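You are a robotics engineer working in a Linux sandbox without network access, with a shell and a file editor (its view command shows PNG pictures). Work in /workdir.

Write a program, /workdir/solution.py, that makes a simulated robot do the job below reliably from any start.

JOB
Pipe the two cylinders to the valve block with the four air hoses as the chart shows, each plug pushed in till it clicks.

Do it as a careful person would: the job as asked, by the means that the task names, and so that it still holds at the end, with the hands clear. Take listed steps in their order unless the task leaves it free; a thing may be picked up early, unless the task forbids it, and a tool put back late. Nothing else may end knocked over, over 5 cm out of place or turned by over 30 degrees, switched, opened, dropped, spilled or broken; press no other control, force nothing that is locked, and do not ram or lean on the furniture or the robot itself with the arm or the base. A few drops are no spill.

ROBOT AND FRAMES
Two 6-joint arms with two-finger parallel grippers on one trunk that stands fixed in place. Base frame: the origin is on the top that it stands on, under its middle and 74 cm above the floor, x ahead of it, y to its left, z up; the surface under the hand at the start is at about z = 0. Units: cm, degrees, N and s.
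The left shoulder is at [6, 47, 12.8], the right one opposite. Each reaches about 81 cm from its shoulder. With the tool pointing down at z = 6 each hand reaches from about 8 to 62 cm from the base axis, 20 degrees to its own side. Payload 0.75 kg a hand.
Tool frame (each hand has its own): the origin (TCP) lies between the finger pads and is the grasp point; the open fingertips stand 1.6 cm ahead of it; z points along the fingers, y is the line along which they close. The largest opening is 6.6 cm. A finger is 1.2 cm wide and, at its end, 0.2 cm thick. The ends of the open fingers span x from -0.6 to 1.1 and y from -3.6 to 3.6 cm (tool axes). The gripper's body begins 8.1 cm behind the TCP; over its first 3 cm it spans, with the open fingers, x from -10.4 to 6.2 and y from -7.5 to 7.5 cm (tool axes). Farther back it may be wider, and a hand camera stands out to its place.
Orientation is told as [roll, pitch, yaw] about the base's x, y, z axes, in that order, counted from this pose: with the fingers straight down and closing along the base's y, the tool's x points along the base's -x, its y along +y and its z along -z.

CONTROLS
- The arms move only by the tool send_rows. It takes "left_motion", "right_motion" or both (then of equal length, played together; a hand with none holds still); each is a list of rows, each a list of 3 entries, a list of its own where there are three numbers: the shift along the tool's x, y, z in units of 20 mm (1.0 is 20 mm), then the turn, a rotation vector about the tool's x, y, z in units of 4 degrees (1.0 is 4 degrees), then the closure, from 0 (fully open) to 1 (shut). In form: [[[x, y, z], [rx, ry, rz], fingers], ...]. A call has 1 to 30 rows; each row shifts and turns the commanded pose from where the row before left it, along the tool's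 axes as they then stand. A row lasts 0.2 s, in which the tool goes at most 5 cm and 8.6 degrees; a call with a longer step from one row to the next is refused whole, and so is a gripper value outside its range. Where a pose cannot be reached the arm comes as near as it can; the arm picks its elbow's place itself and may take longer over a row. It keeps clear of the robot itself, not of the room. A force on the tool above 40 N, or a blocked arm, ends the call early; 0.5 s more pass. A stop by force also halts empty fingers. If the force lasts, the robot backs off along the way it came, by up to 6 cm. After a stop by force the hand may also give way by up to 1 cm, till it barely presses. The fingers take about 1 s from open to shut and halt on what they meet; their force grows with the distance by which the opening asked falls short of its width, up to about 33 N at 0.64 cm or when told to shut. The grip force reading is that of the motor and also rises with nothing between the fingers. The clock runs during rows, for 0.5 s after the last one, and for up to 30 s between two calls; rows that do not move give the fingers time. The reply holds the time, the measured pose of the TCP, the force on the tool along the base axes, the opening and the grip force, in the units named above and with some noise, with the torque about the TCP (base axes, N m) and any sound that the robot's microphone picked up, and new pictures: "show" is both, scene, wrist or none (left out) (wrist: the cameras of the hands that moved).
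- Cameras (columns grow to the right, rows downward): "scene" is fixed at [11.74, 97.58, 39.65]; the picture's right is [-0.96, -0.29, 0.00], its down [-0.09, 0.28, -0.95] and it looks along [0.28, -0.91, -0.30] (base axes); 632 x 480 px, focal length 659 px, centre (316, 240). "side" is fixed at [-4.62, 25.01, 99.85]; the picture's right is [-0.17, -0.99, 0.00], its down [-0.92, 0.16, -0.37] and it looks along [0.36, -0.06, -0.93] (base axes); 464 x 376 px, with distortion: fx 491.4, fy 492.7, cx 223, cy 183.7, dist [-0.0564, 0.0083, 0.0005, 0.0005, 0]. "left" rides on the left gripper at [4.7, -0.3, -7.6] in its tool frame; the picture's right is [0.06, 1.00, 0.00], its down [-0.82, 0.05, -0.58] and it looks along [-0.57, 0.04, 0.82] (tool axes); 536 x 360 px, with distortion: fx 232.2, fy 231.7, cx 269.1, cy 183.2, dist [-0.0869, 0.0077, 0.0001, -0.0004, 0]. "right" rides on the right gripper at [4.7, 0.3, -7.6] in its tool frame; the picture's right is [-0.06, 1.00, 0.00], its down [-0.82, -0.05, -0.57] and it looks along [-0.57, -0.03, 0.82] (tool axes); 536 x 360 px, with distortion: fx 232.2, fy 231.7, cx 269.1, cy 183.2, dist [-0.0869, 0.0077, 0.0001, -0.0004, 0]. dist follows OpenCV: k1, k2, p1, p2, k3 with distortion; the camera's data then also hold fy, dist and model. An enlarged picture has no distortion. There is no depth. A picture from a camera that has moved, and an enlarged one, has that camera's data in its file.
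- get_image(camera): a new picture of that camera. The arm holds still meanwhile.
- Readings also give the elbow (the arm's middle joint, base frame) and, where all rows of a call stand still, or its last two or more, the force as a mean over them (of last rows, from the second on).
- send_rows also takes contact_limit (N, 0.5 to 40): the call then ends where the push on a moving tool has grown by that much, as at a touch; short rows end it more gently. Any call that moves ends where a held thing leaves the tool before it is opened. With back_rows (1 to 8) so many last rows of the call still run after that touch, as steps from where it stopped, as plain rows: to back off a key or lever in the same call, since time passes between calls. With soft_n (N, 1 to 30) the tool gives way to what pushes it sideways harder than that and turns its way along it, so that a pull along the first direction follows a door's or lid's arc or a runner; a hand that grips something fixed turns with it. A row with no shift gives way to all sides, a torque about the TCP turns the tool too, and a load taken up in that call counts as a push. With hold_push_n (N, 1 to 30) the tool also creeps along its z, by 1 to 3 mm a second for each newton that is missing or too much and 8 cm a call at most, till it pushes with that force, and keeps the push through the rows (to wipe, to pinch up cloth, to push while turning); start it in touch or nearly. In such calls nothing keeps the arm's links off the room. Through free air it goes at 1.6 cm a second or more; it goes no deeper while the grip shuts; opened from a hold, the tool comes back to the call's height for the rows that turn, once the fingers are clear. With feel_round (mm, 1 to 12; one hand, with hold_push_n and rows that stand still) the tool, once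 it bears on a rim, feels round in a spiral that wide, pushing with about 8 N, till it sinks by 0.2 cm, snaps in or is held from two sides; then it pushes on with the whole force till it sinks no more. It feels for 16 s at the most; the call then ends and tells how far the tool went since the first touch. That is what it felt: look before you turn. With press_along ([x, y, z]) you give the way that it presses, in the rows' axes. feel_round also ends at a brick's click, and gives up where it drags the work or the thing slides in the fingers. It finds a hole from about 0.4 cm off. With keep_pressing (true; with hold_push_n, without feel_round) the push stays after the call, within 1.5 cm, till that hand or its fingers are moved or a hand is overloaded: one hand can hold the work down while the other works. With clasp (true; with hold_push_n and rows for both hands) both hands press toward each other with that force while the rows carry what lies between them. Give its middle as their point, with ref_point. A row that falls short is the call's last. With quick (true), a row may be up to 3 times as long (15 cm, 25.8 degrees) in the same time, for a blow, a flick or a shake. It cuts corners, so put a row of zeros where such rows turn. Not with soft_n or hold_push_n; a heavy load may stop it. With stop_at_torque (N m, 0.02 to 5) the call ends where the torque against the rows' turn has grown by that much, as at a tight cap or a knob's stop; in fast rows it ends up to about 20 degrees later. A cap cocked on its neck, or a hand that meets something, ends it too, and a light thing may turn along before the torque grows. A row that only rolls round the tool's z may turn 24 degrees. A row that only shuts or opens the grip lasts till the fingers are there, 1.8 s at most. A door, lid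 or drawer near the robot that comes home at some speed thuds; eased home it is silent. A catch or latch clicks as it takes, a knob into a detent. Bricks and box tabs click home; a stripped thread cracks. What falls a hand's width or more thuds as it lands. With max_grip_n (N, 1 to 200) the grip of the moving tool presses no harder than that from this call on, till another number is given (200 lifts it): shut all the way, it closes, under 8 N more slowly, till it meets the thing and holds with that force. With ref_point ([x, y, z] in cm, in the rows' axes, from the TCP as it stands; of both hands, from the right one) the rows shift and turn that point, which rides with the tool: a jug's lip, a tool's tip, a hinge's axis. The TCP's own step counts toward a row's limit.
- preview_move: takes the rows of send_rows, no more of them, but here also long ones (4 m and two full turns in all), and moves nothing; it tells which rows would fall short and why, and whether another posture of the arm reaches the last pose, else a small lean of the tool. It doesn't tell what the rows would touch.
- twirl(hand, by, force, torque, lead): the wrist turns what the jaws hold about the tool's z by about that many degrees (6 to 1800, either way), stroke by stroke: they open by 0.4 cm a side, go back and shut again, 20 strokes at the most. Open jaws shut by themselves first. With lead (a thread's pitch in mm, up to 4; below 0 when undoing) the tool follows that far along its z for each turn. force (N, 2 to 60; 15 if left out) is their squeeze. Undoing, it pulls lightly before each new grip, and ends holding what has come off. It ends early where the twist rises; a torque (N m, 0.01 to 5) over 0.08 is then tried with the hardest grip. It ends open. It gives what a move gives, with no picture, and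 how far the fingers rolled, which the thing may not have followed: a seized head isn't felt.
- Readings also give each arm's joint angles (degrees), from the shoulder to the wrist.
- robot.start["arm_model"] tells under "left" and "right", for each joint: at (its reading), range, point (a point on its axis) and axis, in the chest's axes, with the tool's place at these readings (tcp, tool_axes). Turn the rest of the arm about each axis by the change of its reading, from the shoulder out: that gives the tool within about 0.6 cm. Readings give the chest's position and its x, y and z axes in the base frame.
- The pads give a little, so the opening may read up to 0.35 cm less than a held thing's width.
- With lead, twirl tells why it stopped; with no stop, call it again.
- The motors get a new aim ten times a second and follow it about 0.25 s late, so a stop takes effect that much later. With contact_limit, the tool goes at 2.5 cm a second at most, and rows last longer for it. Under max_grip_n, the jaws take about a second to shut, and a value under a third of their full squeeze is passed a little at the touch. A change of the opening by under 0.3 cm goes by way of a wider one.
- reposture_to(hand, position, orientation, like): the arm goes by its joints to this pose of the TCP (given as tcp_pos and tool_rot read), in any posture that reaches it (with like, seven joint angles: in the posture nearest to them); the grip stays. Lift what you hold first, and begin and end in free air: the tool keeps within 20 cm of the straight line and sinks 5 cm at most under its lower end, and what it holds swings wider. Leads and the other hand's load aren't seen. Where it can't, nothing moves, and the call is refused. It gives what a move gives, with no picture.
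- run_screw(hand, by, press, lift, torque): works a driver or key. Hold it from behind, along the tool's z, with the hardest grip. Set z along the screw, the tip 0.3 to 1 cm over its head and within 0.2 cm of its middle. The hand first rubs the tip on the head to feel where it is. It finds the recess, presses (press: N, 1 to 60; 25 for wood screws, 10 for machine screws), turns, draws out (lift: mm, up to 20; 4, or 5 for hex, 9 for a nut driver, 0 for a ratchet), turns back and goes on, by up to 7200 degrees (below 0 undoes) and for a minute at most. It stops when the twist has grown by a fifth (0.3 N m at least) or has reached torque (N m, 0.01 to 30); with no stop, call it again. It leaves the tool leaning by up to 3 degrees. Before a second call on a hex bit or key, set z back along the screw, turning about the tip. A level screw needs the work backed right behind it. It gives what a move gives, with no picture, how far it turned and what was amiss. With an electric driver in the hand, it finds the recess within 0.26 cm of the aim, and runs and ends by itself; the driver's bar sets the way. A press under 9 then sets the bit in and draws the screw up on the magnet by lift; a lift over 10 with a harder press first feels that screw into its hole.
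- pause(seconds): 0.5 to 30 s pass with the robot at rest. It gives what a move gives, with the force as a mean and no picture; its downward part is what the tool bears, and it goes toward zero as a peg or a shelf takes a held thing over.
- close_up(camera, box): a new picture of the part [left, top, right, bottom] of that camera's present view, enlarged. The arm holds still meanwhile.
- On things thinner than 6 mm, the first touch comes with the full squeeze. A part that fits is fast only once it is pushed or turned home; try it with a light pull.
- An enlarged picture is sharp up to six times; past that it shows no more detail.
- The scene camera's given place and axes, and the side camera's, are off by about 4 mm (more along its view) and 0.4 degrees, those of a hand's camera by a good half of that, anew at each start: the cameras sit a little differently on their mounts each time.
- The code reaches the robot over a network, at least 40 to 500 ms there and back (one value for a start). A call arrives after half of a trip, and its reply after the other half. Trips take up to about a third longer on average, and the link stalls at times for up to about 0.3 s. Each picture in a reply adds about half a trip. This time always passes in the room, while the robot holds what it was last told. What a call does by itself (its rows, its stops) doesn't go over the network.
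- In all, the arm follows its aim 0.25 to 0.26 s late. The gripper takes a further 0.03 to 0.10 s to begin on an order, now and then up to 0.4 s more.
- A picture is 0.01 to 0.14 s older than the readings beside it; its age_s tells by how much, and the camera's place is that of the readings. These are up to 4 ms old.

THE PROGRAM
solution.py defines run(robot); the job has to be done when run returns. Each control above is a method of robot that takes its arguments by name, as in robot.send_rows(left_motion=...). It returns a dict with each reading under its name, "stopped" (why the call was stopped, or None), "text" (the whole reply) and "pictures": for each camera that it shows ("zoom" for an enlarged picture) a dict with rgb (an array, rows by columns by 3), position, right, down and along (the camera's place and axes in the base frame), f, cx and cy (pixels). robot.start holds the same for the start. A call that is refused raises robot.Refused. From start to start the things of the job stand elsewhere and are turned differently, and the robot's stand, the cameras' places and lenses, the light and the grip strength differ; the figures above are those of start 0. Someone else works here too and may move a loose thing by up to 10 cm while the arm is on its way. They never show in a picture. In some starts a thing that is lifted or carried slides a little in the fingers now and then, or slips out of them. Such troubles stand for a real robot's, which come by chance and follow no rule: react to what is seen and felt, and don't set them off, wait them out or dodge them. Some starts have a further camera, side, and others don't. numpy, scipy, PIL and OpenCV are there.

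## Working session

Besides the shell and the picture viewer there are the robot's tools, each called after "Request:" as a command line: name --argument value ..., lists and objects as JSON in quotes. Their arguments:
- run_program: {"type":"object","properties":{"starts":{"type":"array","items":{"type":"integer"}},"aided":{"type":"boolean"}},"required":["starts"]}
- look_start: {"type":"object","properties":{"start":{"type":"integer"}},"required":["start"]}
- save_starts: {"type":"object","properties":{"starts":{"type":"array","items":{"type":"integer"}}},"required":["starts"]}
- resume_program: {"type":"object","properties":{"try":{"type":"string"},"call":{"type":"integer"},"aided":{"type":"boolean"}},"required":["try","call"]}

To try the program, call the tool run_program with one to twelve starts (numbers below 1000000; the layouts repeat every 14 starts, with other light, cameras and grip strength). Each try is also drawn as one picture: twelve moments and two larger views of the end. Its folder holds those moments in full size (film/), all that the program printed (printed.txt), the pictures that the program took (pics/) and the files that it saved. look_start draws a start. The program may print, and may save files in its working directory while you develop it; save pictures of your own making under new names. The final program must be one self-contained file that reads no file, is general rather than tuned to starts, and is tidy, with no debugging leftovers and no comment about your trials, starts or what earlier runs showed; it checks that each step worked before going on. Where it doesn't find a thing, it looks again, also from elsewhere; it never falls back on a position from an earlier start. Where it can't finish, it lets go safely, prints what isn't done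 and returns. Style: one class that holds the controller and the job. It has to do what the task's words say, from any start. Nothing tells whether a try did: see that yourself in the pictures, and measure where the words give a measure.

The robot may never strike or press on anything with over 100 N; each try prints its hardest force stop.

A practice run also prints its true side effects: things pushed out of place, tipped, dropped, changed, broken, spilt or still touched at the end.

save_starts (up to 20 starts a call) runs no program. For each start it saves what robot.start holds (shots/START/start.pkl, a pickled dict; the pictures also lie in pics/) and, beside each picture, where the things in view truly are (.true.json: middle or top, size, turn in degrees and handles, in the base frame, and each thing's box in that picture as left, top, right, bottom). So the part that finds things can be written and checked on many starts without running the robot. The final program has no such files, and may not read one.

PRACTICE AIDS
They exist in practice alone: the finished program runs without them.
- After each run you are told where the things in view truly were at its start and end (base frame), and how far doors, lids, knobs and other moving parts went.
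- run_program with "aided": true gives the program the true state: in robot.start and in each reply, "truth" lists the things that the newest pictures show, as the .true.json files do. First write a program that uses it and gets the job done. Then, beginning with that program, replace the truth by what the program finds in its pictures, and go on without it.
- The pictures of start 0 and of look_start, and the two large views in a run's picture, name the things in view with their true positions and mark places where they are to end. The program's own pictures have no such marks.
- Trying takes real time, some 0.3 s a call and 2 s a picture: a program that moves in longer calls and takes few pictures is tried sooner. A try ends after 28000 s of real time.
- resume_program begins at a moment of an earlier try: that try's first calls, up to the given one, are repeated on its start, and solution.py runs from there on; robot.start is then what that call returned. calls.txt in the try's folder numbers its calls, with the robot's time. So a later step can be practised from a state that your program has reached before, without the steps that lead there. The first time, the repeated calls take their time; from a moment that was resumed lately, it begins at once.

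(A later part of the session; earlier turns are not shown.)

```bash
cd /workdir/dev; sed -n 1,400p p4_job.py
```

```text
from p3_arm import *


class Job(Arm):

    # The chart

    def on_chart(self, spots):
        """Points of the board, given as (to the left, up the board)."""
        place, axes = self.board()
        return place + np.insert(spots, 0, 0, axis=-1) @ axes.T

    def chart_trials(self, view, spots, around, reach, count):
        """Trial poses of the chart, and for each the pixels at which the spots of the board would show."""
        trials = around + lattice(*np.c_[np.negative(reach), reach], (count, count, count))
        local = np.insert(spots.reshape(-1, 2), 0, 0, axis=-1) @ spin(1, CHART_LEAN).T
        turns = Rotation.from_rotvec(trials * UP, degrees=True).as_matrix()
        points = (trials * (1 - UP))[:, None] + local @ turns.transpose(0, 2, 1)
        return trials, project(view, self.origin + points @ self.plate_axes.T)

    def sight_dots(self, view):
        """Finds the chart by its eight dots and returns the colour of each port, or None."""
        inks = np.dstack([cv2.GaussianBlur(tint(view.rgb, colour)[1], (0, 0), view.focal[0] / 130) for colour in COLOURS])
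        probes = np.array(list(CHART_DOTS.values()))[:, None] + [[0, 0], [0.9, 0.9], [0.9, -0.9], [-0.9, 0.9], [-0.9, -0.9]]
        best = self.chart
        for reach, count in (((9, 9, 24), 25), ((1, 1, 4), 11)):
            trials, pixels = self.chart_trials(view, probes, best, reach, count)
            seen = sample(inks, pixels).reshape(len(trials), 2, 4, 5, 4)
            dots = seen[..., 0, :] - seen[..., 1:, :].mean(-2)
            winner = dots.max(2).sum((1, 2)).argmax()
            best = trials[winner]
        picks = [linear_sum_assignment(-group) for group in dots[winner]]
        weakest = min(group[pick].min() for group, pick in zip(dots[winner], picks))
        self.note('chart', best, round(weakest, 2))
        if weakest < 0.35:
            return None
        self.chart = best
        return dict(zip(CHART_DOTS, (COLOURS[k] for pick in picks for k in pick[1])))

    def read_chart(self):
        for pose in self.reachable(CHART_POSES):
            self.travel(pose)
            colours = self.sight_dots(self.look(self.on_chart(np.array([0.0, 17.0])), 1.4))
            if colours:
                return colours
        raise RuntimeError('the chart could not be read')

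    def trace_chart(self, views):
        """Measures the chart's pose more closely, on the lower border of the bright board."""
        border = np.array([(y, 0.45, 0, 1) for y in range(-20, 21)]
                          + [(side * CHART_HALF_WIDTH, up, -side, 0) for side in (-1, 1) for up in range(1, 11)])
        for reach, gap in (((2, 2, 4), 0.4), ((0.4, 0.4, 0.8), 0.15)):
            probes = np.array([border[:, :2] + border[:, 2:] * gap, border[:, :2] - border[:, 2:] * gap])
            scores = 0
            for view in views:
                trials, pixels = self.chart_trials(view, probes, self.chart, reach, 17)
                light = np.log(cv2.GaussianBlur(view.rgb.mean(-1), (0, 0), 0.8) + 10)
                shown = in_picture(view, pixels) & (sample(covered(view, self.fingers_in(view), 6), pixels) < 0.5)
                inner, outer = np.split(np.where(shown, sample(light, pixels), np.nan), 2, axis=1)
                scores = scores + np.nansum(np.clip(inner - outer, -0.4, 0.4), axis=1)
            self.chart = trials[scores.argmax()]
        self.note('traced', self.chart, round(scores.max(), 1))

    def chart_floor(self):
        """The middle of the chart's lower edge, and level axes: backward, to the left and up."""
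        place, axes = self.board()
        return place, axes @ spin(1, -CHART_LEAN)

    def caught_hoses(self):
        """Colour and side of each plug that lies behind the line of the chart's lower edge: its hose may run under it."""
        views = []
        self.closure = 0.0
        for pose in self.reachable(EDGE_POSES):
            self.travel(*self.rise(), pose)
            views.append(self.look())
        self.trace_chart(views)
        place, axes = self.chart_floor()
        caught = set()
        for view in views:
            for colour in COLOURS:
                for score, centre, _ in self.loose_plugs(view, colour):
                    behind, aside, _ = (centre - place) @ axes
                    if score > 0.75 and -0.5 < behind < 12 and abs(aside) < CHART_HALF_WIDTH + 12:
                        self.note('edge', colour, round(score, 2), behind, aside)
                        caught.add((colour, np.sign(aside)))
        return sorted(caught)

    # Freeing a hose that is caught under the board

    def find_catch(self, view, colour, cell=0.08):
        """Where a hose goes in under the board, and places to take it as (cost, spot, way). None if it lies free."""
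        place, axes = self.chart_floor()
        back, aside = np.meshgrid(np.arange(-14, -0.05, cell), np.arange(-38, 38, cell))
        floor = place + np.dstack([back, aside, np.full_like(back, HOSE_RADIUS)]) @ axes.T
        pixels = project(view, floor)
        shown = in_picture(view, pixels) & (sample(covered(view, self.fingers_in(view), 3), pixels) < 0.5)
        inks = {ink: ndimage.binary_opening(shown & (sample(tint(view.rgb, ink)[1], pixels) > least))
                for ink, least in zip(COLOURS, (0.95, 0.45, 0.45, 0.45))}
        mask = inks.pop(colour)
        self.dbg = sample(view.rgb, pixels), mask, inks
        touching = mask & (back > -0.45) & (abs(aside) < CHART_HALF_WIDTH - 0.2)
        if not touching.any():
            return None
        hose, others = floor[mask], floor[np.any(list(inks.values()), 0)]

        def around(points, spot, radius):
            return points[np.linalg.norm(points - spot, axis=1) < radius]

        one_sided, entry = max(((np.linalg.norm(around(hose, end, 2).mean(0) - end), end)
                                for end in floor[touching][[0, -1]]), key=lambda end: end[0])
        self.note('catch', round(one_sided, 2), (entry - place) @ axes)
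        if one_sided < 0.6:
            return None
        holds = []
        for point in around(hose, entry, 15.5)[::30]:
            piece = around(hose, point, 1.3)
            spot = piece.mean(0)
            _, spreads, ways = np.linalg.svd(piece - spot, full_matrices=False)
            reach, gap = np.linalg.norm(spot - entry), np.linalg.norm(others - spot, axis=1).min(initial=1.2)
            if len(piece) > 100 and spreads[0] > 3 * spreads[1] and reach > 5:
                holds.append((-gap - 0.1 * reach, spot, ways[0] * np.sign(ways[0] @ (spot - entry))))
        return entry, sorted(holds, key=lambda hold: hold[0])

    def look_for_catch(self, colour):
        """Looks along this arm's half of the board, and again from further out if the hose shows no end there."""
        self.closure = 0.0
        for aside in (8, 16):
            poses = list(self.reachable((self.chart[0] - back, self.sign * (aside + out), 21, self.sign * yaw, tilt)
                                        for back, out, yaw, tilt in CATCH_POSES))
            self.travel(*poses[:1])
            view = self.look()
            for _ in range(2):
                self.trace_chart([view])
            catch = self.find_catch(view, colour)
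            if catch:
                return catch
        return None

    def towing(self, spot, height, heading):
        """A pose that holds the hose over a spot, with its loose end toward heading, or None."""
        turns = [grip_axes(level(heading), np.cross(level(heading), UP), angle) for angle in range(GRIP_ANGLE, 121, 10)]
        poses = [(np.r_[spot[:2], height] - axes[:, 2] * GRIP_AHEAD, axes) for axes in turns]
        poses = [pose for pose in poses if self.posture(*pose) is not None]
        return max(poses, key=lambda pose: min(self.room(*pose, 1)[0], 1.5), default=None)

    def tow(self, *steps):
        self.travel(*filter(None, (self.towing(*step) for step in steps)), arches=(0,))

    def take_hose(self, entry, holds, outward):
        """Takes the hose and carries it round its entry till it lies back on itself. Returns where it was taken."""
        for _, spot, way in holds:
            reach = np.linalg.norm(spot - entry)
            swing = (heading_of(spot - entry) - outward + 180) % 360 - 180
            steps = [(entry + level(outward + swing * share) * reach * 0.8, reach * 0.3, outward + swing * share)
                     for share in (0.75, 0.6, 0.4) if abs(swing) > 50]
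            steps.append((entry + self.chart_floor()[1] @ [-4.5, self.sign * reach * 0.75, 0], TOW_HEIGHT, outward))
            grasp = self.plan_grasp(spot + UP * 0.3, way, 1.0)
            if grasp is None or abs(grasp.skew) > 12 or not all(self.towing(*step) for step in steps[-2:]):
                continue
            self.note('hold', (spot - self.origin) @ self.plate_axes, way, grasp.cost)
            self.closure = 1 - 1.3 / FULL_OPENING
            self.travel((grasp.place + UP * 7, grasp.axes))
            self.line(grasp.place + UP * 2.2, grasp.axes, step=1.0)
            self.set_down(UP * GRIP_AHEAD, spot + UP * 0.15)
            self.grip(0)
            self.relax()
            self.shift(UP * 1.5)
            if not 0.07 < self.opening() < 1:
                break
            self.tow(*steps)
            return spot
        raise RuntimeError('the hose could not be taken')

    def pinch_poses(self):
        """Poses above this arm's side edge of the board, beside it and round it."""
        backward, _, upward = self.board()[1].T
        axes = spin(2, self.sign * 7) @ frame_of(-upward, backward * self.sign)
        around = self.on_chart(np.array([self.sign * (CHART_HALF_WIDTH - 3.5), 10.5]))
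        beside = around - axes[:, 2] * 9.5
        return (beside + [-4, 0, 9], axes), (beside, axes), (around, axes)

    def hold_chart(self, poses):
        """Pinches the board's edge, and leans down and outward on it."""
        self.closure = 0.0
        self.travel(poses[0])
        for pose in poses[1:]:
            self.line(*pose, step=1.5)
        self.grip(0)
        if self.opening() < 0.12:
            raise RuntimeError('the chart could not be held')
        self.lead(self.lag + [-3.5 * self.sign, 3, 0, 0, 0, 0])

    def leave_chart(self, poses):
        """Sets the chart back where it was taken and lets go of it."""
        self.relax()
        self.line(*poses[2], step=1.0)
        self.grip(FULL_OPENING)
        self.line(*poses[1], step=1.5)
        self.travel(poses[0])
        self.rest()

    def haul(self, heading, far):
        """Pulls the held hose until it gives, rocking it where it sticks. Tells whether it came free."""
        way, start = level(heading), self.where(UP * GRIP_AHEAD)
        strained = slack = stuck = 0
        for _ in range(60):
            pull, gone = -self.force() @ way, (self.where(UP * GRIP_AHEAD) - start) @ way
            strained, slack, stuck = max(strained, pull), (slack + 1) * (pull < 8), (stuck + 1) * (pull > 19)
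            self.note('haul', round(gone, 1), round(pull, 1), self.opening(), self.other.opening())
            step = way * (gone + np.clip((23 - pull) / 4, -0.5, 2)) + np.cross(way, UP) * -self.sign * 2.5 * (stuck > 1)
            pose = self.towing(start + step, TOW_HEIGHT, heading)
            if pose is None or self.opening() < 0.04 or slack > 2 and (strained > 10 or gone > far):
                break
            self.line(*pose, step=1.0)
            self.shot()
        self.relax()
        return slack > 0 and self.opening() > 0.04

    def draw_out(self, entry, holds):
        """A caught hose sticks fast along its length, but slides sideways when it is pulled back on itself.
        So this hand draws it off the board's corner while the other holds the chart, then lays it down in front."""
        place, axes = self.chart_floor()
        ahead, out = heading_of(axes[:, 0]), axes[:, 1] * self.sign
        corner = place + out * CHART_HALF_WIDTH
        outward, inward = ahead + self.sign * (90 + PULL_ANGLE), ahead - self.sign * 95
        spot = self.take_hose(entry, holds, outward)
        reach, left = np.linalg.norm(spot - entry), np.linalg.norm(corner - entry)
        self.shot()
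        self.other.chart = self.chart
        poses = self.other.pinch_poses()
        try:
            self.other.hold_chart(poses)
            self.shot()
            free = self.haul(outward, reach * 0.3 + left + 8)
            if free:
                clear = corner - axes[:, 0] * 14 + out * 10
                self.tow((clear + out * 4, 25, ahead + 180 - self.sign * 55), (clear, 38, ahead + 180 - self.sign * 15))
                self.shot()
        finally:
            self.other.leave_chart(poses)
        if free:
            lays = [(corner - out * far - axes[:, 0] * 6, 1.2, inward) for far in (32, 26, 20, 14)]
            self.tow((clear - out * 16, 22, inward - self.sign * 35), *[lay for lay in lays if self.towing(*lay)][:1])
        else:
            self.tow((corner + out * 4 - axes[:, 0] * 8, 1.2, outward))

    def free_hose(self, colour):
        """Tells whether the hose lies free."""
        if not self.sightings:
            self.other.rest()
            self.find_plate(self.reachable(RIGHT_PLATE_POSES))
        for _ in range(4):
            catch = self.look_for_catch(colour)
            if catch is None:
                return True
            try:
                self.draw_out(*catch)
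            except self.troubles as trouble:
                self.note('TROUBLE', trouble)
                self.relax()
            self.grip(2)
            self.shift(UP * 8)
        return self.look_for_catch(colour) is None

    def rest(self):
        self.closure = 0.0
        self.travel(*self.rise(), (np.array([25, 40 * self.sign, 25]), FINGERS_DOWN))

    def shot(self):
        pass

    # Taking a plug

    def fingers_in(self, view):
        return view.tool[0] + finger_points(self.opening()) @ view.tool[1].T

    def loose_plugs(self, view, colour):
        corners = self.on_chart(lattice((-CHART_HALF_WIDTH, CHART_HALF_WIDTH), (0.6, CHART_LENGTH), (0, 0), (9, 9, 1))[:, :2])
        ports = [self.port(name) + box_corners([-0.9, 0.9, -0.9, 0.9, -0.5, 2.8 * (name in self.seated)]) for name in PORTS]
        hidden = np.maximum(covered(view, [corners, *ports]), covered(view, self.fingers_in(view), 3))
        fittings = covered(view, [self.origin + box_corners(box) @ self.plate_axes.T for box in FITTINGS])
        self.dbg = hidden
        plugs = []
        for score, centre, along in find_lying_plugs(view, colour, hidden, fittings):
            raised = centre + (view.place - centre) * FITTINGS[0, 5] / (view.place - centre)[2]
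            spot = ((raised - self.origin) @ self.plate_axes)[:2]
            on_plate = (spot > FITTINGS[0, 0:4:2] - 1).all() and (spot < FITTINGS[0, 1:4:2] + 1).all()
            plugs.append((score, raised if on_plate else centre, along))
        return plugs

    def plan_grasp(self, centre, along, least_opening=2.0):
        """The easiest way to take a lying plug, or None. The jaws may stand skew; they turn the plug as they shut."""
        best = None
        for skew in (0, 12, -12, 22, -22, 32, -32, 42, -42):
            opening = least_opening + abs(skew) * 0.04
            aim = spin(2, skew) @ along
            for angle in (GRIP_ANGLE, 65, 55):
                for lean in (0, 8, -8, 16, -16):
                    cost = abs(angle - GRIP_ANGLE) * 0.15 + lean ** 2 * 0.012 + abs(skew) * 0.1
                    axes = turn(aim, lean) @ grip_axes(aim, np.cross(aim, UP), angle)
                    place = centre - along * 0.15 - axes[:, 2] * GRIP_AHEAD
                    if best and cost > best.cost or any(self.posture(place + UP * z, axes) is None for z in (0, 7)):
                        continue
                    body, fingers = np.min([self.room(place + UP * z, axes, opening) for z in (0.3, 1.2, 2.1)], 0)
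                    cost += 3 * max(0, 1.4 - body) + 3 * max(0, 0.6 - fingers)
                    if body > 0.5 and fingers > 0.1 and (best is None or cost < best.cost):
                        best = SimpleNamespace(cost=cost, place=place, axes=axes, opening=opening, skew=skew, angle=angle)
        return best

    def rise(self):
        place, axes = self.pose()
        for height in (TRAVEL_HEIGHT, 17, 14, 11):
            goal = np.r_[place[:2], height]
            if place[2] < height - 1 and self.posture(goal, axes) is not None:
                return [(goal, axes)]
        return []

    def measure_lying(self, colour, centre, along, doubt):
        """Measures a plug from close by, and how much of other hoses lies beside its barrel, ahead of it and behind."""
        view = self.look(centre, 3)
        hulls = [cv2.convexHull(project(view, finger[:12]).astype(np.float32)) for finger in self.fingers_in(view)]
        fit = fit_lying_plug(view, colour, centre, along, doubt, hulls)
        if fit.support < 0.18:
            self.note('lying', None, view=view, fits=[fit])
            return None
        fit.along = unit(fit.along * (1 - UP))
        axes = frame_of(fit.along, np.cross(UP, fit.along))
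        free = 1 - covered(view, [*self.fingers_in(view), fit.centre + turned(BARREL) @ axes.T], 3)
        inks = {other: tint(view.rgb, other)[1] * free for other in COLOURS[1:]}

        def clutter(lengthwise, across, colours):
            spots = fit.centre + lattice(lengthwise, across, (-0.35, -0.35), (9, 25, 1)) @ axes.T
            seen = np.max([sample(inks[other], project(view, spots.reshape(25, 9, 3))) for other in colours], 0)
            return (seen > 0.5).mean() * np.ptp(across)

        others = [other for other in inks if other != colour]
        fit.beside = clutter((-0.9, 0.9), (-1.4, 1.4), others)
        fit.ahead, fit.behind = clutter((2.3, 3.3), (-0.7, 0.7), others), clutter((-3.3, -2.3), (-0.7, 0.7), others)
        self.note('lying', fit.centre, fit.along, round(fit.support, 2), 'clutter', np.array([fit.beside, fit.ahead, fit.behind]), view=view, fits=[fit])
        return fit

    def part_hoses(self, plug, ahead):
        """Sets the nearly shut fingers down at one end of a plug and opens them, to sweep other hoses aside."""
        grasp = self.plan_grasp(plug.centre + plug.along * (3.2 if ahead else -2.9), plug.along, 3.6)
        if grasp is None or grasp.skew:
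            return
        between = UP * GRIP_AHEAD
        aim = grasp.place + grasp.axes @ between
        self.closure = 1 - 0.7 / FULL_OPENING
        self.line(grasp.place + UP * 2.2, grasp.axes, step=1.0)
        self.set_down(between, aim)
        self.grip(4.4)
        self.shift(UP * 4)

    def set_down(self, point, aim):
        """Lowers the fingers in steps, and no further than to where they meet something."""
        self.creep(point, aim + UP, 0.4, within=0.15, tries=2)
        for height in (0.6, 0, -0.05):
            if self.force()[2] < 13:
                self.nudge(point, aim + UP * height - self.where(point))
        self.note('down', self.where(point) - aim)
        if (self.where(point) - aim)[2] > 0.8:
            raise RuntimeError('the fingers are blocked on their way down')

    def close_in(self, colour, centre, along):
        """Brings the open hand over a plug and measures it from there. It may have been moved meanwhile."""
        ends = [True, False]
        for _ in range(6):
            grasp = self.plan_grasp(centre, along)
            if grasp is None:
                return None
            self.closure = 0.0
            self.travel(*self.rise() * int(np.linalg.norm(self.pose()[0] - centre) > 12), (grasp.place + UP * 7, grasp.axes))
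            seen = [(score - 0.03 * np.linalg.norm(at - centre), at, way)
                    for score, at, way in self.loose_plugs(self.look(), colour)]
            score, at, way = max(seen, key=lambda plug: plug[0], default=(0, centre, along))
            self.note('near', round(score, 2), at, way)
            if score < 0.55:
                return None
            if np.linalg.norm(at - centre) < 2 and angle_between(way, along) < 25:
                plug = self.measure_lying(colour, at, way, 0.6)
                if plug is None or plug.beside < 0.08 or not ends:
                    return plug
                self.part_hoses(plug, ends.pop(-1 if plug.ahead > plug.behind + 0.05 else 0))
            centre, along = at, way
        return None

    def check_hold(self, colour, view=None):
        """Measures the plug between the fingers."""
        if not 0.95 < self.opening() < 1.4:
            raise RuntimeError('the plug is not between the fingers')
        view = self.in_hand(view or self.look(self.where(HELD_CENTRE), 2.5))
        fit = fit_held_plug(view, colour, *((self.held.centre, self.held.along) if self.held else (HELD_CENTRE, HELD_ALONG)))
        fit.tip = fit.centre + fit.along * PLUG_HALF
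        fit.shallow = (fit.centre - HELD_CENTRE) @ np.cross(HELD_ALONG, np.eye(3)[1])
        barrel = covered(view, [fit.centre + turned(BARREL) @ frame_of(fit.along, np.eye(3)[1]).T]) > 0
        fit.crossed = max((tint(view.rgb, other)[1][barrel] > 0.5).sum()
                          for other in COLOURS[1:] if other != colour) / max(barrel.sum(), 1)
        self.note('held', fit.centre - HELD_CENTRE, round(angle_between(fit.along, UP), 1), round(fit.along[1] * 57, 1), round(fit.support, 2), 'sh', np.array([fit.shallow, fit.crossed]), view=view, fits=[fit])
        if fit.support < 0.15:
```

```bash
cd /workdir/dev; sed -n 400,800p p4_job.py
```

```text
        if fit.support < 0.15:
            raise RuntimeError('the plug is not seen between the fingers')
        if not 38 < angle_between(fit.along, UP) < 85 or np.linalg.norm(fit.centre - HELD_CENTRE - HELD_ALONG * 0.25) > 0.8:
            raise RuntimeError('the plug has slipped in the fingers')
        self.held = fit

    def take(self, colour, plug, choosy):
        grasp = self.plan_grasp(plug.centre, plug.along)
        if grasp is None:
            raise RuntimeError('the plug is out of reach')
        self.note('grasp', round(grasp.cost, 1), grasp.skew, grasp.angle)
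        self.closure = 1 - grasp.opening / FULL_OPENING
        self.line(grasp.place + UP * 2.2, grasp.axes, step=1.0)
        closer = self.measure_lying(colour, plug.centre, plug.along, 0.3)
        if choosy and closer and closer.beside > 0.12:
            raise RuntimeError('another hose lies between the fingers')
        centre = closer.centre if closer and closer.support > 0.6 * plug.support else plug.centre
        self.set_down(UP * GRIP_AHEAD, np.r_[centre[:2], max(centre[2], 0.4)] - plug.along * 0.15)
        self.grip(0)
        self.shift(UP * 7)
        self.check_hold(colour)
        if self.pops or choosy and self.held.crossed > 0.1:
            self.shift(UP * -6)
            self.grip(4)
            raise RuntimeError('another hose was taken along')
        if choosy and self.held.shallow > 0.3:
            raise RuntimeError('the plug is not held well')

    def sighted_plugs(self, colour):
        """Loose plugs of a colour that the hand can take, as seen from one place after another. A hose is best
        begun at its left end, away from the finished loops. A plug that was twice tried in vain is passed over."""
        anchors = [self.port(name) for name in self.seated if self.seated[name] == colour]
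        awkward = []
        for pose in self.reachable(SURVEY_POSES):
            self.closure = 0.0
            self.travel(*self.rise(), pose)
            handy = []
            for score, centre, along in self.loose_plugs(self.look(), colour)[:4]:
                x, y, _ = (centre - self.origin) @ self.plate_axes
                tries = sum(np.linalg.norm(centre - spot) < 1.2 for spot in self.tried)
                tethered = all(np.linalg.norm(centre - anchor) < HOSE_LENGTH for anchor in anchors)
                grasp = score > 0.7 and y > WORK_EDGE and tries < 2 and tethered and self.plan_grasp(centre, along)
                if score > 0.62: self.note('plug', round(score, 2), np.array([x, y, _]), round(heading_of(along)), tries, grasp and round(grasp.cost, 1))
                if grasp:
                    rank = min(score, 1.05) + 0.003 * y - 0.02 * grasp.cost - 0.2 * tries
                    (handy if anchors or y > LOOPS_EDGE else awkward).append((rank, centre, along))
            yield from sorted(handy, key=lambda plug: plug[0])[-1:]
        yield from sorted(awkward, key=lambda plug: plug[0])[-1:]

    def find_plug(self, colour):
        for _, centre, along in self.sighted_plugs(colour):
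            self.tried.append(centre)
            plug = self.close_in(colour, centre, along)
            if plug:
                return plug
        self.tried.clear()
        return None

    def first_reachable(self, poses):
        for pose in poses:
            if self.posture(*pose) is not None and min(self.room(*pose, 3)) > 1:
                return [pose]
        return []

    def waypoints(self, *spots):
        """Poses over the plate, each moved ahead or tilted as far as its reach needs."""
        return [pose for spot in spots for pose in self.first_reachable(
            self.over_plate(*np.add(spot, (dx, 0, 0, 0, tilt))) for dx in (0, 2, 4, 7) for tilt in (0, 8, 16))]

    def slide_out(self):
        """Poses that draw a hose from under the others and lift it: lengthwise to the left, though not over the
        table's edge, or else forward from under the finished loops."""
        place, axes = self.pose()
        x, y, _ = (place - self.origin) @ self.plate_axes
        if y < LOOPS_EDGE:
            return [pose for z in (10, 24) for pose in self.first_reachable(
                (self.on_plate(ahead, y, z), axes) for ahead in (23, 21, 19, x))]
        return self.waypoints((np.clip(x, 14, 20), 44, 4.5, -90, -30), (np.clip(x, 14, 20) - 2, 37, 24, -90, -30))

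    def swing_tail(self, name, *first):
        """Lifts the hose till it hangs. Returns the poses that then trail it toward a port, taut,
        so that its free end comes to lie where the hand can take it."""
        port = np.array(PORTS[name])
        aside = max(27 - port[1], 14)
        hang = np.array([np.clip(port[0] + np.sqrt(max(31 ** 2 - aside ** 2, 0)), 18, 27), port[1] + aside])
        heading = min(heading_of(hang - port), 52)
        self.travel(*first, *self.waypoints((13, 26, 39, -20, 20), (*hang, 37, heading, 22)))
        trail = port + level(heading)[:2] * 16
        return self.waypoints((*trail, max(22, 37 - 0.45 * np.linalg.norm(hang - trail)), heading, 22))

    def lift_tail(self, name, anchor):
        """Poses that carry the free end of a hose, whose other end is in the port anchor, over the finished loops."""
        place, axes = self.pose()
        place = place + level(heading_of(self.port(anchor) - place)) * 6
        return (self.first_reachable((np.r_[place[:2], z], axes) for z in (TRAVEL_HEIGHT, 17, 14))
                + self.first_reachable([self.hover(self.port(name), self.plan_entry(name), 13)]))

    # Plugging in

    def entry_axes(self, heading):
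        return grip_axes(-UP, np.cross(UP, level(heading))) @ grip_axes(self.held.along, np.eye(3)[1]).T

    def plan_entry(self, name, near=None):
        """The heading of the hand for pushing the held plug straight down into a port."""
        best = None
        wanted, weight = (-100 if name.startswith('LID') else -25, 0.02) if near is None else (near, 0.06)
        for heading in range(-120, 46, 5):
            axes = self.entry_axes(heading)
            place = self.port(name) + UP * 1.2 - axes @ self.held.centre
            back = place - axes[:, 2] * 4
            postures = [self.posture(spot, axes) for spot in (place, back, back + UP * 9, place + UP * 10)]
            if any(q is None for q in postures):
                continue
            body, fingers = self.room(place, axes, 2.4)
            cost = (abs(heading - wanted) * weight + 2 * max(0, 2.5 - body) + 3 * max(0, 0.6 - fingers)
                    + max(0, 1.5 - self.room(back, axes, 2.4)[0]) + 0.1 * max(0, 35 - postures[0][4]))
            if body > 0.3 and fingers > 0 and (best is None or cost < best[0]):
                best = cost, heading
        self.note('entry', name, best)
        if best is None:
            raise RuntimeError('the plug sits too awkwardly in the fingers')
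        return best[1]

    def hover(self, top, heading, height):
        axes = self.entry_axes(heading)
        return top + UP * height - axes @ self.held.tip, axes

    def sight_port(self, name, top, doubt):
        """Measures the held plug and the port under it in one picture and returns the port's middle."""
        view = self.look((self.where(self.held.centre - self.held.along) + top) / 2, 2.2)
        self.check_hold(self.wanted[name], view)
        fit = fit_port(view, top, doubt, self.held.hulls)
        self.note('port', fit.centre - self.port(name), round(fit.support, 2), 'tip', self.where(self.held.tip) - fit.centre, 'tilt', self.pose()[1] @ self.held.along * 57, view=view, fits=[self.held, fit])
        return fit.centre if fit.support > 0.3 else top

    def enter(self, top):
        """Lowers the pin into the port, feeling round for it if need be. Tells whether it is in."""
        tip = self.held.tip
        for step in (0.45 - self.depth(top), 0.25, 0.25, 0.25):
            self.follow([self.joints() + self.dip(tip)[1] * step])
            self.note('sunk', self.where(tip) - top)
            if self.depth(top) > 0.3 or self.force()[2] > 5.5:
                break
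        if self.depth(top) < 0.3:
            self.call('send_rows', left_motion=[[[0, 0, 0], [0, 0, 0], 1]] * 5, hold_push_n=7, feel_round=3,
                      press_along=(self.reading()[1].T @ -UP).tolist())
            self.lag = np.zeros(6)
            self.note('FELT', self.where(tip) - top)
        miss = self.where(tip) - top
        return miss[2] < -0.3 and np.hypot(*miss[:2]) < 0.6

    def bear(self, start, push):
        """Bears straight down on the held plug with a force, or pulls it up. The joints are soft: each is led by
        as much as its share of the load bends it, and only the shoulder moves on from the posture start."""
        shoulder = np.eye(6)[1]
        heights = [(place + axes @ self.held.tip)[2] for place, axes in map(self.forward, [start, *(start + np.eye(6) / 10)])]
        levers = (heights[0] - np.array(heights[1:])) / np.radians(10)
        self.lead((start - self.joints()) * (1 - shoulder) + np.sign(push) * JOINT_PLAY * shoulder
                  + push * levers / JOINT_STIFFNESS)

    def depth(self, top):
        return (top - self.where(self.held.tip))[2]

    def press(self, top, clicks):
        """Presses the plug till it has clicked and is home."""
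        start, since_click = self.joints(), 0
        for push in (8, 12, 15, 18, 20, 22, 24):
            clicked = self.clicks > clicks
            if self.depth(top) > (0.93 if clicked else 1.3) or since_click > 1:
                break
            self.bear(start, push)
            since_click += clicked and push > 8
            self.note('push', push, self.where(self.held.tip) - top, self.joints() - start, clicked)

    def pull_up(self, top):
        start = self.joints()
        for pull in (8, 14, 19, 24):
            if self.depth(top) > 0.3:
                self.bear(start, -pull)
        self.relax()
        if self.depth(top) > 0.3:
            raise RuntimeError('the plug does not come out')
        for _ in range(2):
            self.nudge(self.held.tip, UP * np.clip(self.depth(top) + 1.4, 0, 1.2))

    def release(self, name):
        self.seated[name] = self.wanted[name]
        self.held = None
        self.tried.clear()
        self.grip(2.4)
        self.shift(-self.pose()[1][:, 2] * 4, step=1.5)
        self.shift(UP * 9)

    def insert(self, name, via):
        heading = self.plan_entry(name)
        top = self.port(name)
        place, axes = self.hover(top, heading, 9)
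        self.travel(*via, (place - level(heading) * 2, axes))
        self.check_hold(self.wanted[name])
        earlier, heading = heading, self.plan_entry(name, heading)
        if abs(heading - earlier) > 10:
            self.travel(self.hover(top, heading, 9))
        self.line(*self.hover(top, heading, 1.8), step=2.0)
        clicks = self.clicks
        for _ in range(3):
            top = self.sight_port(name, top, 0.6)
            if angle_between(self.pose()[1] @ self.held.along, -UP) > 3:
                self.line(*self.hover(top, heading, 1.2), step=1.0)
            self.creep(self.held.tip, top, 0.7, within=0.2, tries=3)
            top = self.sight_port(name, top, 0.3)
            self.creep(self.held.tip, top, 0.35)
            self.note('aim', self.where(self.held.tip) - top)
            if self.enter(top):
                self.press(top, clicks)
            self.note('RESULT', name, self.clicks > clicks, self.where(self.held.tip) - top, self.lag)
            self.relax()
            if self.clicks > clicks:
                break
            self.sight_port(name, top, 0.3)
            self.pull_up(top)
        else:
            raise RuntimeError(f'the plug did not click into {name}')
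        self.release(name)

    # Checking and mending

    def check_port(self, name):
        """Tells whether the right plug stands in a port, and whether it is home. Looks from several sides if not."""
        stands = False
        for pose in self.reachable((*(PORTS[name] - level(yaw)[:2] * 17.5), TRAVEL_HEIGHT, yaw, 5) for yaw in CHECK_HEADINGS):
            if min(self.room(*pose, 1)) < 2:
                continue
            self.closure = 1 - 1 / FULL_OPENING
            self.travel(*self.rise(), pose)
            view = self.look(self.port(name) + UP, 5)
            seen = colour_over_port(view, self.wanted[name], self.port(name), (0.32, 0.38, 0.44, 0.5, 1.7, 2.0, 2.3))
            self.note('check', name, seen, round(angle_between(view.place - self.port(name), UP)), view=view)
            stands = stands or seen[4:].min() > 0.6
            if stands and seen[:4].min() > 0.6:
                return True, True
        return stands, False

    def take_standing(self, name):
        """Takes the plug that stands in a port, the way it was put there."""
        self.held = SimpleNamespace(centre=HELD_CENTRE, along=HELD_ALONG, tip=HELD_CENTRE + HELD_ALONG * PLUG_HALF)
        top = self.port(name)
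        place, axes = self.hover(top, self.plan_entry(name), -0.7)
        back = place - axes[:, 2] * 4
        self.closure = 1 - 2.4 / FULL_OPENING
        self.travel(*self.rise(), (back + UP * 9, axes))
        self.line(back, axes, step=1.5)
        self.line(place, axes, step=1.0)
        self.creep(self.held.tip, top - UP * 0.7, 0, within=0.12, tries=4)
        self.grip(0)
        self.relax()
        self.check_hold(self.wanted[name])

    def reseat(self, name):
        self.seated.pop(name, None)
        try:
            self.take_standing(name)
            self.press(self.port(name), self.clicks)
        finally:
            self.relax()
            self.release(name)

    def replug(self, name):
        """Lays a hose's free end out afresh, by way of the end that is in a port."""
        self.seated.pop(name)
        try:
            self.take_standing(name)
            self.pull_up(self.port(name))
            self.check_hold(self.wanted[name])
        except RuntimeError:
            self.relax()
            self.release(name)
            raise
        self.pops = 0
        self.insert(name, self.swing_tail(name, *self.rise()))

    # The job

    def anchor(self, name):
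        """The port that already holds the other end of a port's hose, or None."""
        return next((other for other in self.seated if other != name and self.seated[other] == self.wanted[name]), None)

    def let_go(self, name, x=18):
        """Lays down a plug that the hand may hold, where it can be taken again, and leaves the hand open in free air."""
        self.held = None
        anchor = self.anchor(name)
        y, yaw = (min(PORTS[anchor][1] + 22, 33), -115) if anchor else (33, -90)
        with suppress(*self.troubles):
            self.relax()
            if self.closure == 1 and self.opening() > 0.8:
                self.travel(*self.rise(), *self.waypoints(*((x, y, z, yaw, -30) for z in (TRAVEL_HEIGHT, 2.2))))
        with suppress(*self.troubles):
            self.grip(2.4)
            self.shift(UP * 6)

    def connect(self, name, choosy):
        colour, anchor = self.wanted[name], self.anchor(name)
        plug = self.find_plug(colour)
        if plug:
            self.take(colour, plug, choosy)
            self.insert(name, self.lift_tail(name, anchor) if anchor else self.swing_tail(name, *self.slide_out()))
        elif self.check_port(name)[0]:
            self.reseat(name)
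        elif anchor and self.check_port(anchor)[0]:
            self.replug(anchor)
        elif anchor:
            del self.seated[anchor]
        else:
            raise RuntimeError(f'no {colour} plug was found within reach')

    def connect_all(self, stuck):
        """Does one hose after the other, and goes back to any that was heard to come out again."""
        colours = [self.wanted[name] for name in ORDER]
        names = sorted(ORDER, key=lambda name: colours.index(self.wanted[name]))
        attempts = Counter(dict.fromkeys(stuck, ATTEMPTS))
        while True:
            if self.pops:
                self.pops = 0
                self.seated = {name: colour for name, colour in self.seated.items() if self.check_port(name)[0]}
            name = next((name for name in names if name not in self.seated and attempts[self.wanted[name]] < ATTEMPTS), None)
            if name is None:
                return
            attempts[self.wanted[name]] += 1
            try:
                self.connect(name, attempts[self.wanted[name]] < 6)
            except self.troubles as trouble:
                self.note('TROUBLE', trouble)
                self.let_go(name, (18, 14, 21)[attempts[self.wanted[name]] % 3])

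    def check_all(self):
        """Looks at each port, presses a raised plug home again, and returns the ports that are not right."""
        wrong = []
        for name in sorted(PORTS, key=lambda name: PORTS[name][1]):
            stands, home = self.check_port(name)
            if stands and not home:
                try:
                    self.reseat(name)
                except self.troubles as trouble:
                    self.note('TROUBLE', trouble)
                stands, home = self.check_port(name)
            self.seated.pop(name, None)
            if stands:
                self.seated[name] = self.wanted[name]
            if not home:
                wrong.append(name)
        return wrong

    def survey(self):
        self.other.line(np.array([25, -40, 25.0]), FINGERS_DOWN)
        self.find_plate((np.array([x, y, 30.0]), FINGERS_DOWN) for x, y in PLATE_SPOTS)
        self.other.adopt(np.r_[np.zeros(11), self.calibration[11:]])
        self.wanted = self.read_chart()

    def free_hoses(self):
        """Returns the colours of the hoses that stay caught."""
        stuck = []
        for colour, side in self.caught_hoses():
            arm = self if side == self.sign else self.other
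            arm.chart = self.chart
            try:
                if not arm.free_hose(colour):
                    stuck.append(colour)
            finally:
                self.chart = arm.chart
                if arm is self.other:
                    arm.rest()
        return stuck

    def run(self):
        wrong = None
        for _ in range(4):
            try:
                if not self.wanted:
                    self.survey()
                wrong = None
                self.connect_all(self.free_hoses())
                wrong = self.check_all()
                if not wrong:
                    break
            except self.troubles as trouble:
                self.note('TROUBLE', trouble)
                print('Trouble:', trouble)
                self.relax()
        for arm in (self.other, self):
            with suppress(*self.troubles):
                arm.rest()
        print('DONE', self.seated, self.pops)
        if wrong is None:
            wrong = [name for name in PORTS if name not in self.seated]
        if wrong:
            print('Not done: the plugs for', ', '.join(wrong))
```

View /workdir/v/a.png

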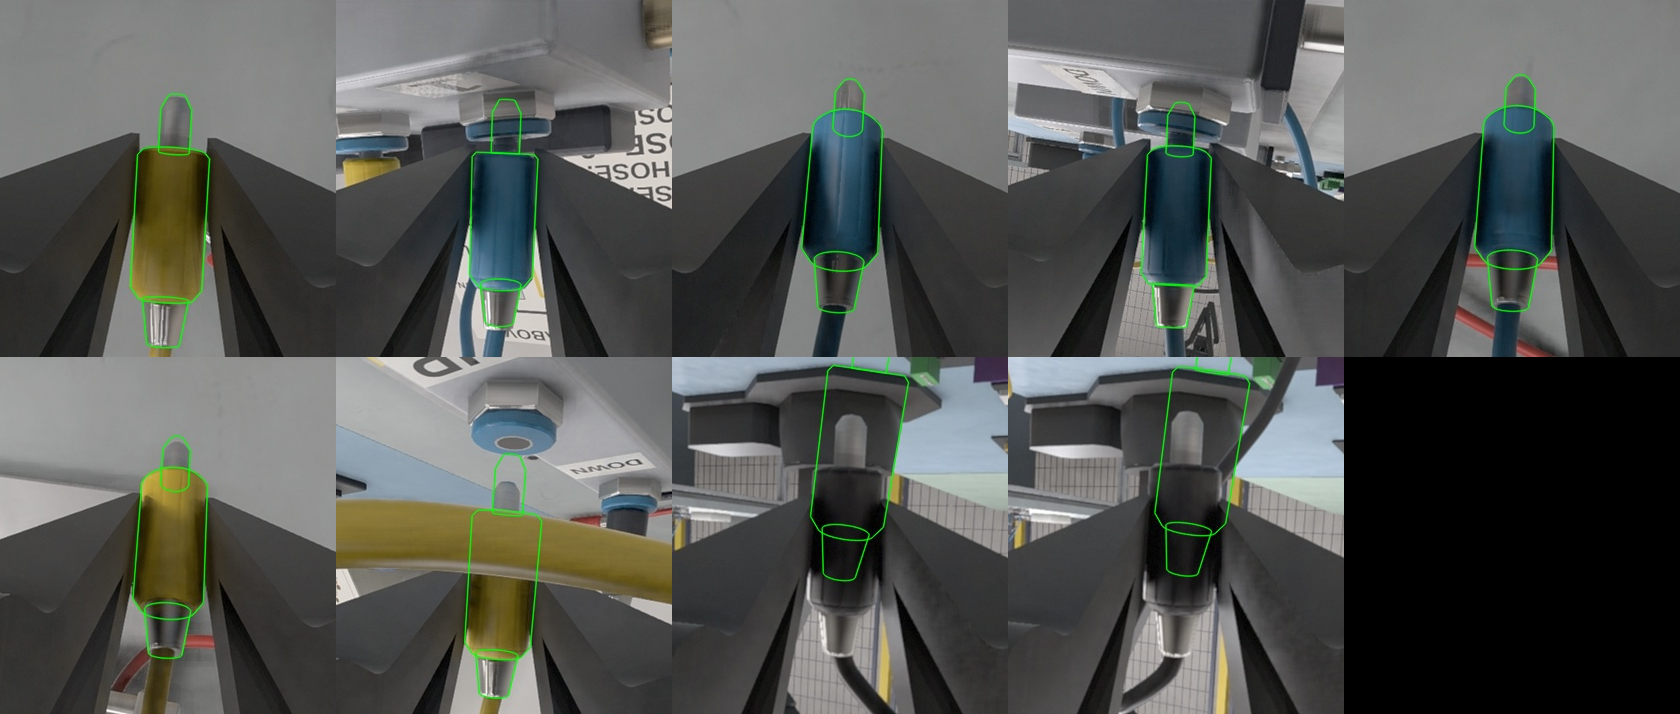

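```bash
cd /workdir/dev; cat ev.py tails.py fits.py tag.py holds.py off2.py ed.py
```

```text
import sys,re,glob
for pat in sys.argv[1:]:
  for run in sorted(glob.glob(f'/workdir/runs/{pat}*')):
    print('\n==',run[14:],end='');n='';chk=None
    for l in open(run+'/trace.txt'):
        l=l.rstrip()
        m=re.match(r'(\d+) ',l)
        if m:n=m.group(1)
        if 'TROUBLE' in l: print(f'\n  {n} !',l[14:110],end='')
        elif m and re.search(r'pop|thud|passed its',l): print(f'\n  ',' '.join(l.split()[:2]),l[l.index('['):l.index(']')+1],l[l.rindex('['):][:30] if 'heard' in l else 'FORCE',end='')
        elif 'RESULT' in l: print(f' {n}:{l[13:l.index("[")].replace(" True ","+").replace(" False ","-")}',end='')
        elif re.search('> (edge|catch|hold) ',l): print(f' {n}{re.sub(r"(\.\d)\d+",r"\1",l[4:])[:40]}',end='')
        elif '> check' in l and not '[1. 1. 1. 1. 1. 1. 1.]' in l:
            p=l[12:l.index('[')]
            if p!=chk: print(f' {n}?{p}',end='')
            chk=p
print()
from off2 import *
import os
ROW={1:18.3,6:18.3,12:18.3,2:28.3,7:28.3,9:28.3,10:28.3}
for pat in sys.argv[1:]:
  for run in sorted(glob.glob(f'/workdir/runs/{pat}*')):
    run=os.path.basename(run);n=int(run.split('start')[1]);row=ROW.get(n%14,23.3)
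    if not os.path.exists(f'/workdir/runs/{run}/log.pkl'): continue
    L=logof(run);done=set();s=''
    for o in L:
        if not o.get('pictures') or not o['tag'].startswith(('fetch','find_plug')): continue
        for port,c in o['seated'].items():
            if port in done: continue
            done.add(port)
            if list(o['seated'].values()).count(c)>1: continue
            P=[(np.array(t['centre'])-[row,15,0]).round(0).astype(int) for t in o['truth'] if t['name']==c+' hose plug' and np.hypot(*(np.array(t['centre'][:2])-[row,15]-PORTS[port]))>1]
            s+=f' {port}:{P[0] if P else None}'
    print(run,s)
import sys,re
from lib import *
a=sys.argv;F=pickle.load(open(sorted(glob.glob(f'/workdir/runs/{a[1]}*'))[0]+'/fits.pkl','rb'))
lo,hi=map(int,a[3].split(':'));crop=len(a)>5
ims=[cv2.imdecode(j,1)[...,::-1] for i,k,j in F if re.search(a[2],k) and lo<=i<=hi]
if crop: ims=[np.vstack([im[:20,:200],im[:,168:368]]) for im in ims]
print(len(ims));mont(ims[:int(a[4])*(3 if not crop else 3)],int(a[4]),'/workdir/v/a.png')
import sys,re
from lib import *
def pics(run,pat,cam=None):
    L=pickle.load(open(sorted(glob.glob(f'/workdir/runs/{run}*'))[0]+'/log.pkl','rb'))
    for i,o in enumerate(L):
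        if re.search(pat,o['tag']):
            for k,p in o.get('pictures',{}).items():
                if cam is None or k in cam: yield i+1,o,k,p
if __name__=='__main__':
    ims=[];a=sys.argv
    lo,hi=(map(int,a[5].split(':')) if len(a)>5 else (0,9999))
    for i,o,k,p in pics(a[1],a[2],a[3].split(',')):
        if not lo<=i<=hi: continue
        im=p['rgb'].copy()
        if k=='scene': im=im[:400,100:520].copy()
        cv2.putText(im,f"{i} {o['tag']}",(3,15),0,.55,(255,0,255),2);ims.append(im)
    mont(ims[:16],int(a[4]),'/workdir/v/a.png');print(len(ims))
from off2 import *
a,L=restore(sys.argv[1]);i=int(sys.argv[2]);r=a.other if L[i-1]['side']=='right' else a
r.adopt(L[i-1]['cal']);r.now=L[i-2];r.chart=L[i]['chart'];r.note=lambda *w,**k:print(w)
r.gains=grey_gains(L[i-1]['pictures'][r.side]['rgb'])
v=r.view_of(L[i-1]['pictures'][r.side])
entry,holds=r.find_catch(v,sys.argv[3])
print(len(holds))
place,axes=r.chart_floor();ahead=heading_of(axes[:,0]);outward=ahead+r.sign*(90+PULL_ANGLE)
for c,spot,way in holds:
    g=r.plan_grasp(spot+UP*.3,way,1.0)
    reach = np.linalg.norm(spot - entry)
    swing = (heading_of(spot - entry) - outward + 180) % 360 - 180
    steps = [(entry + level(outward + swing * share) * reach * 0.8, reach * 0.3, outward + swing * share) for share in (0.75, 0.4) if abs(swing) > 50]
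    steps.append((entry + r.chart_floor()[1] @ [-4.5, r.sign * reach * 0.75, 0], TOW_HEIGHT, outward))
    print(round(c,2),(spot-place)@axes,way,g and (round(g.cost,1),g.skew),[bool(r.towing(*s)) for s in steps])
im,mask,inks=r.dbg
im=np.clip(im,0,255).astype(np.uint8);m=im.copy();m[mask]=(0,255,0)
cv2.imwrite('/workdir/v/a.png',cv2.resize(np.vstack([np.transpose(x,(1,0,2)) for x in (im,m)])[...,::-1],None,fx=1.5,fy=1.5))
c,spot,way=holds[0];reach = np.linalg.norm(spot - entry);swing = (heading_of(spot - entry) - outward + 180) % 360 - 180
for share in (.85,.75,.65,.55,.4):
  s,h,hd=(entry + level(outward + swing * share) * reach * 0.8, reach * 0.3, outward + swing * share)
  print(share,hd)
  for angle in (60,90,120):
    ax=grip_axes(level(hd), np.cross(level(hd), UP), angle);p=np.r_[s[:2],h]-ax[:,2]*GRIP_AHEAD
    print('  ',angle,(r.inverse(p,ax)-r.offsets).round(),r.posture(p,ax) is not None)
g=r.plan_grasp(spot+UP*.3,way,1.0);print((r.inverse(g.place,g.axes)-r.offsets).round())
from devlog import *
import glob
from lib import mont,load
def logof(run): return pickle.load(open(sorted(glob.glob(f'/workdir/runs/{run}*'))[0]+'/log.pkl','rb'))
def restore(run,cls=Job):
    L=logof(run);n=int(sorted(glob.glob(f'/workdir/runs/{run}*'))[0].split('start')[1]);a=cls(SimpleNamespace(start=load(n%14),Refused=ValueError));a.note=lambda *w,**k:None
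    a.gains=grey_gains([o for o in L if o.get('pictures')][1]['pictures']['left']['rgb'])
    a.adopt([x for x in L if x.get('side','left')=='left'][-1]['cal'])
    return a,L
def at(a,L,i):
    a.now=[x for x in L[:i] if 'left_gripper_width' in x][-1];a.seated=L[i-1]['seated'];a.adopt(L[i-1]['cal'])
    return a.view_of(list(L[i-1]['pictures'].values())[0])
def sub(f,a,b,n=1):
    s=open(f).read();assert a in s,(f,a);open(f,'w').write(s.replace(a,b,n))
def cut(f,a,b,new):
    s=open(f).read();i=s.index(a);j=s.index(b,i);open(f,'w').write(s[:i]+new+s[j:])
```

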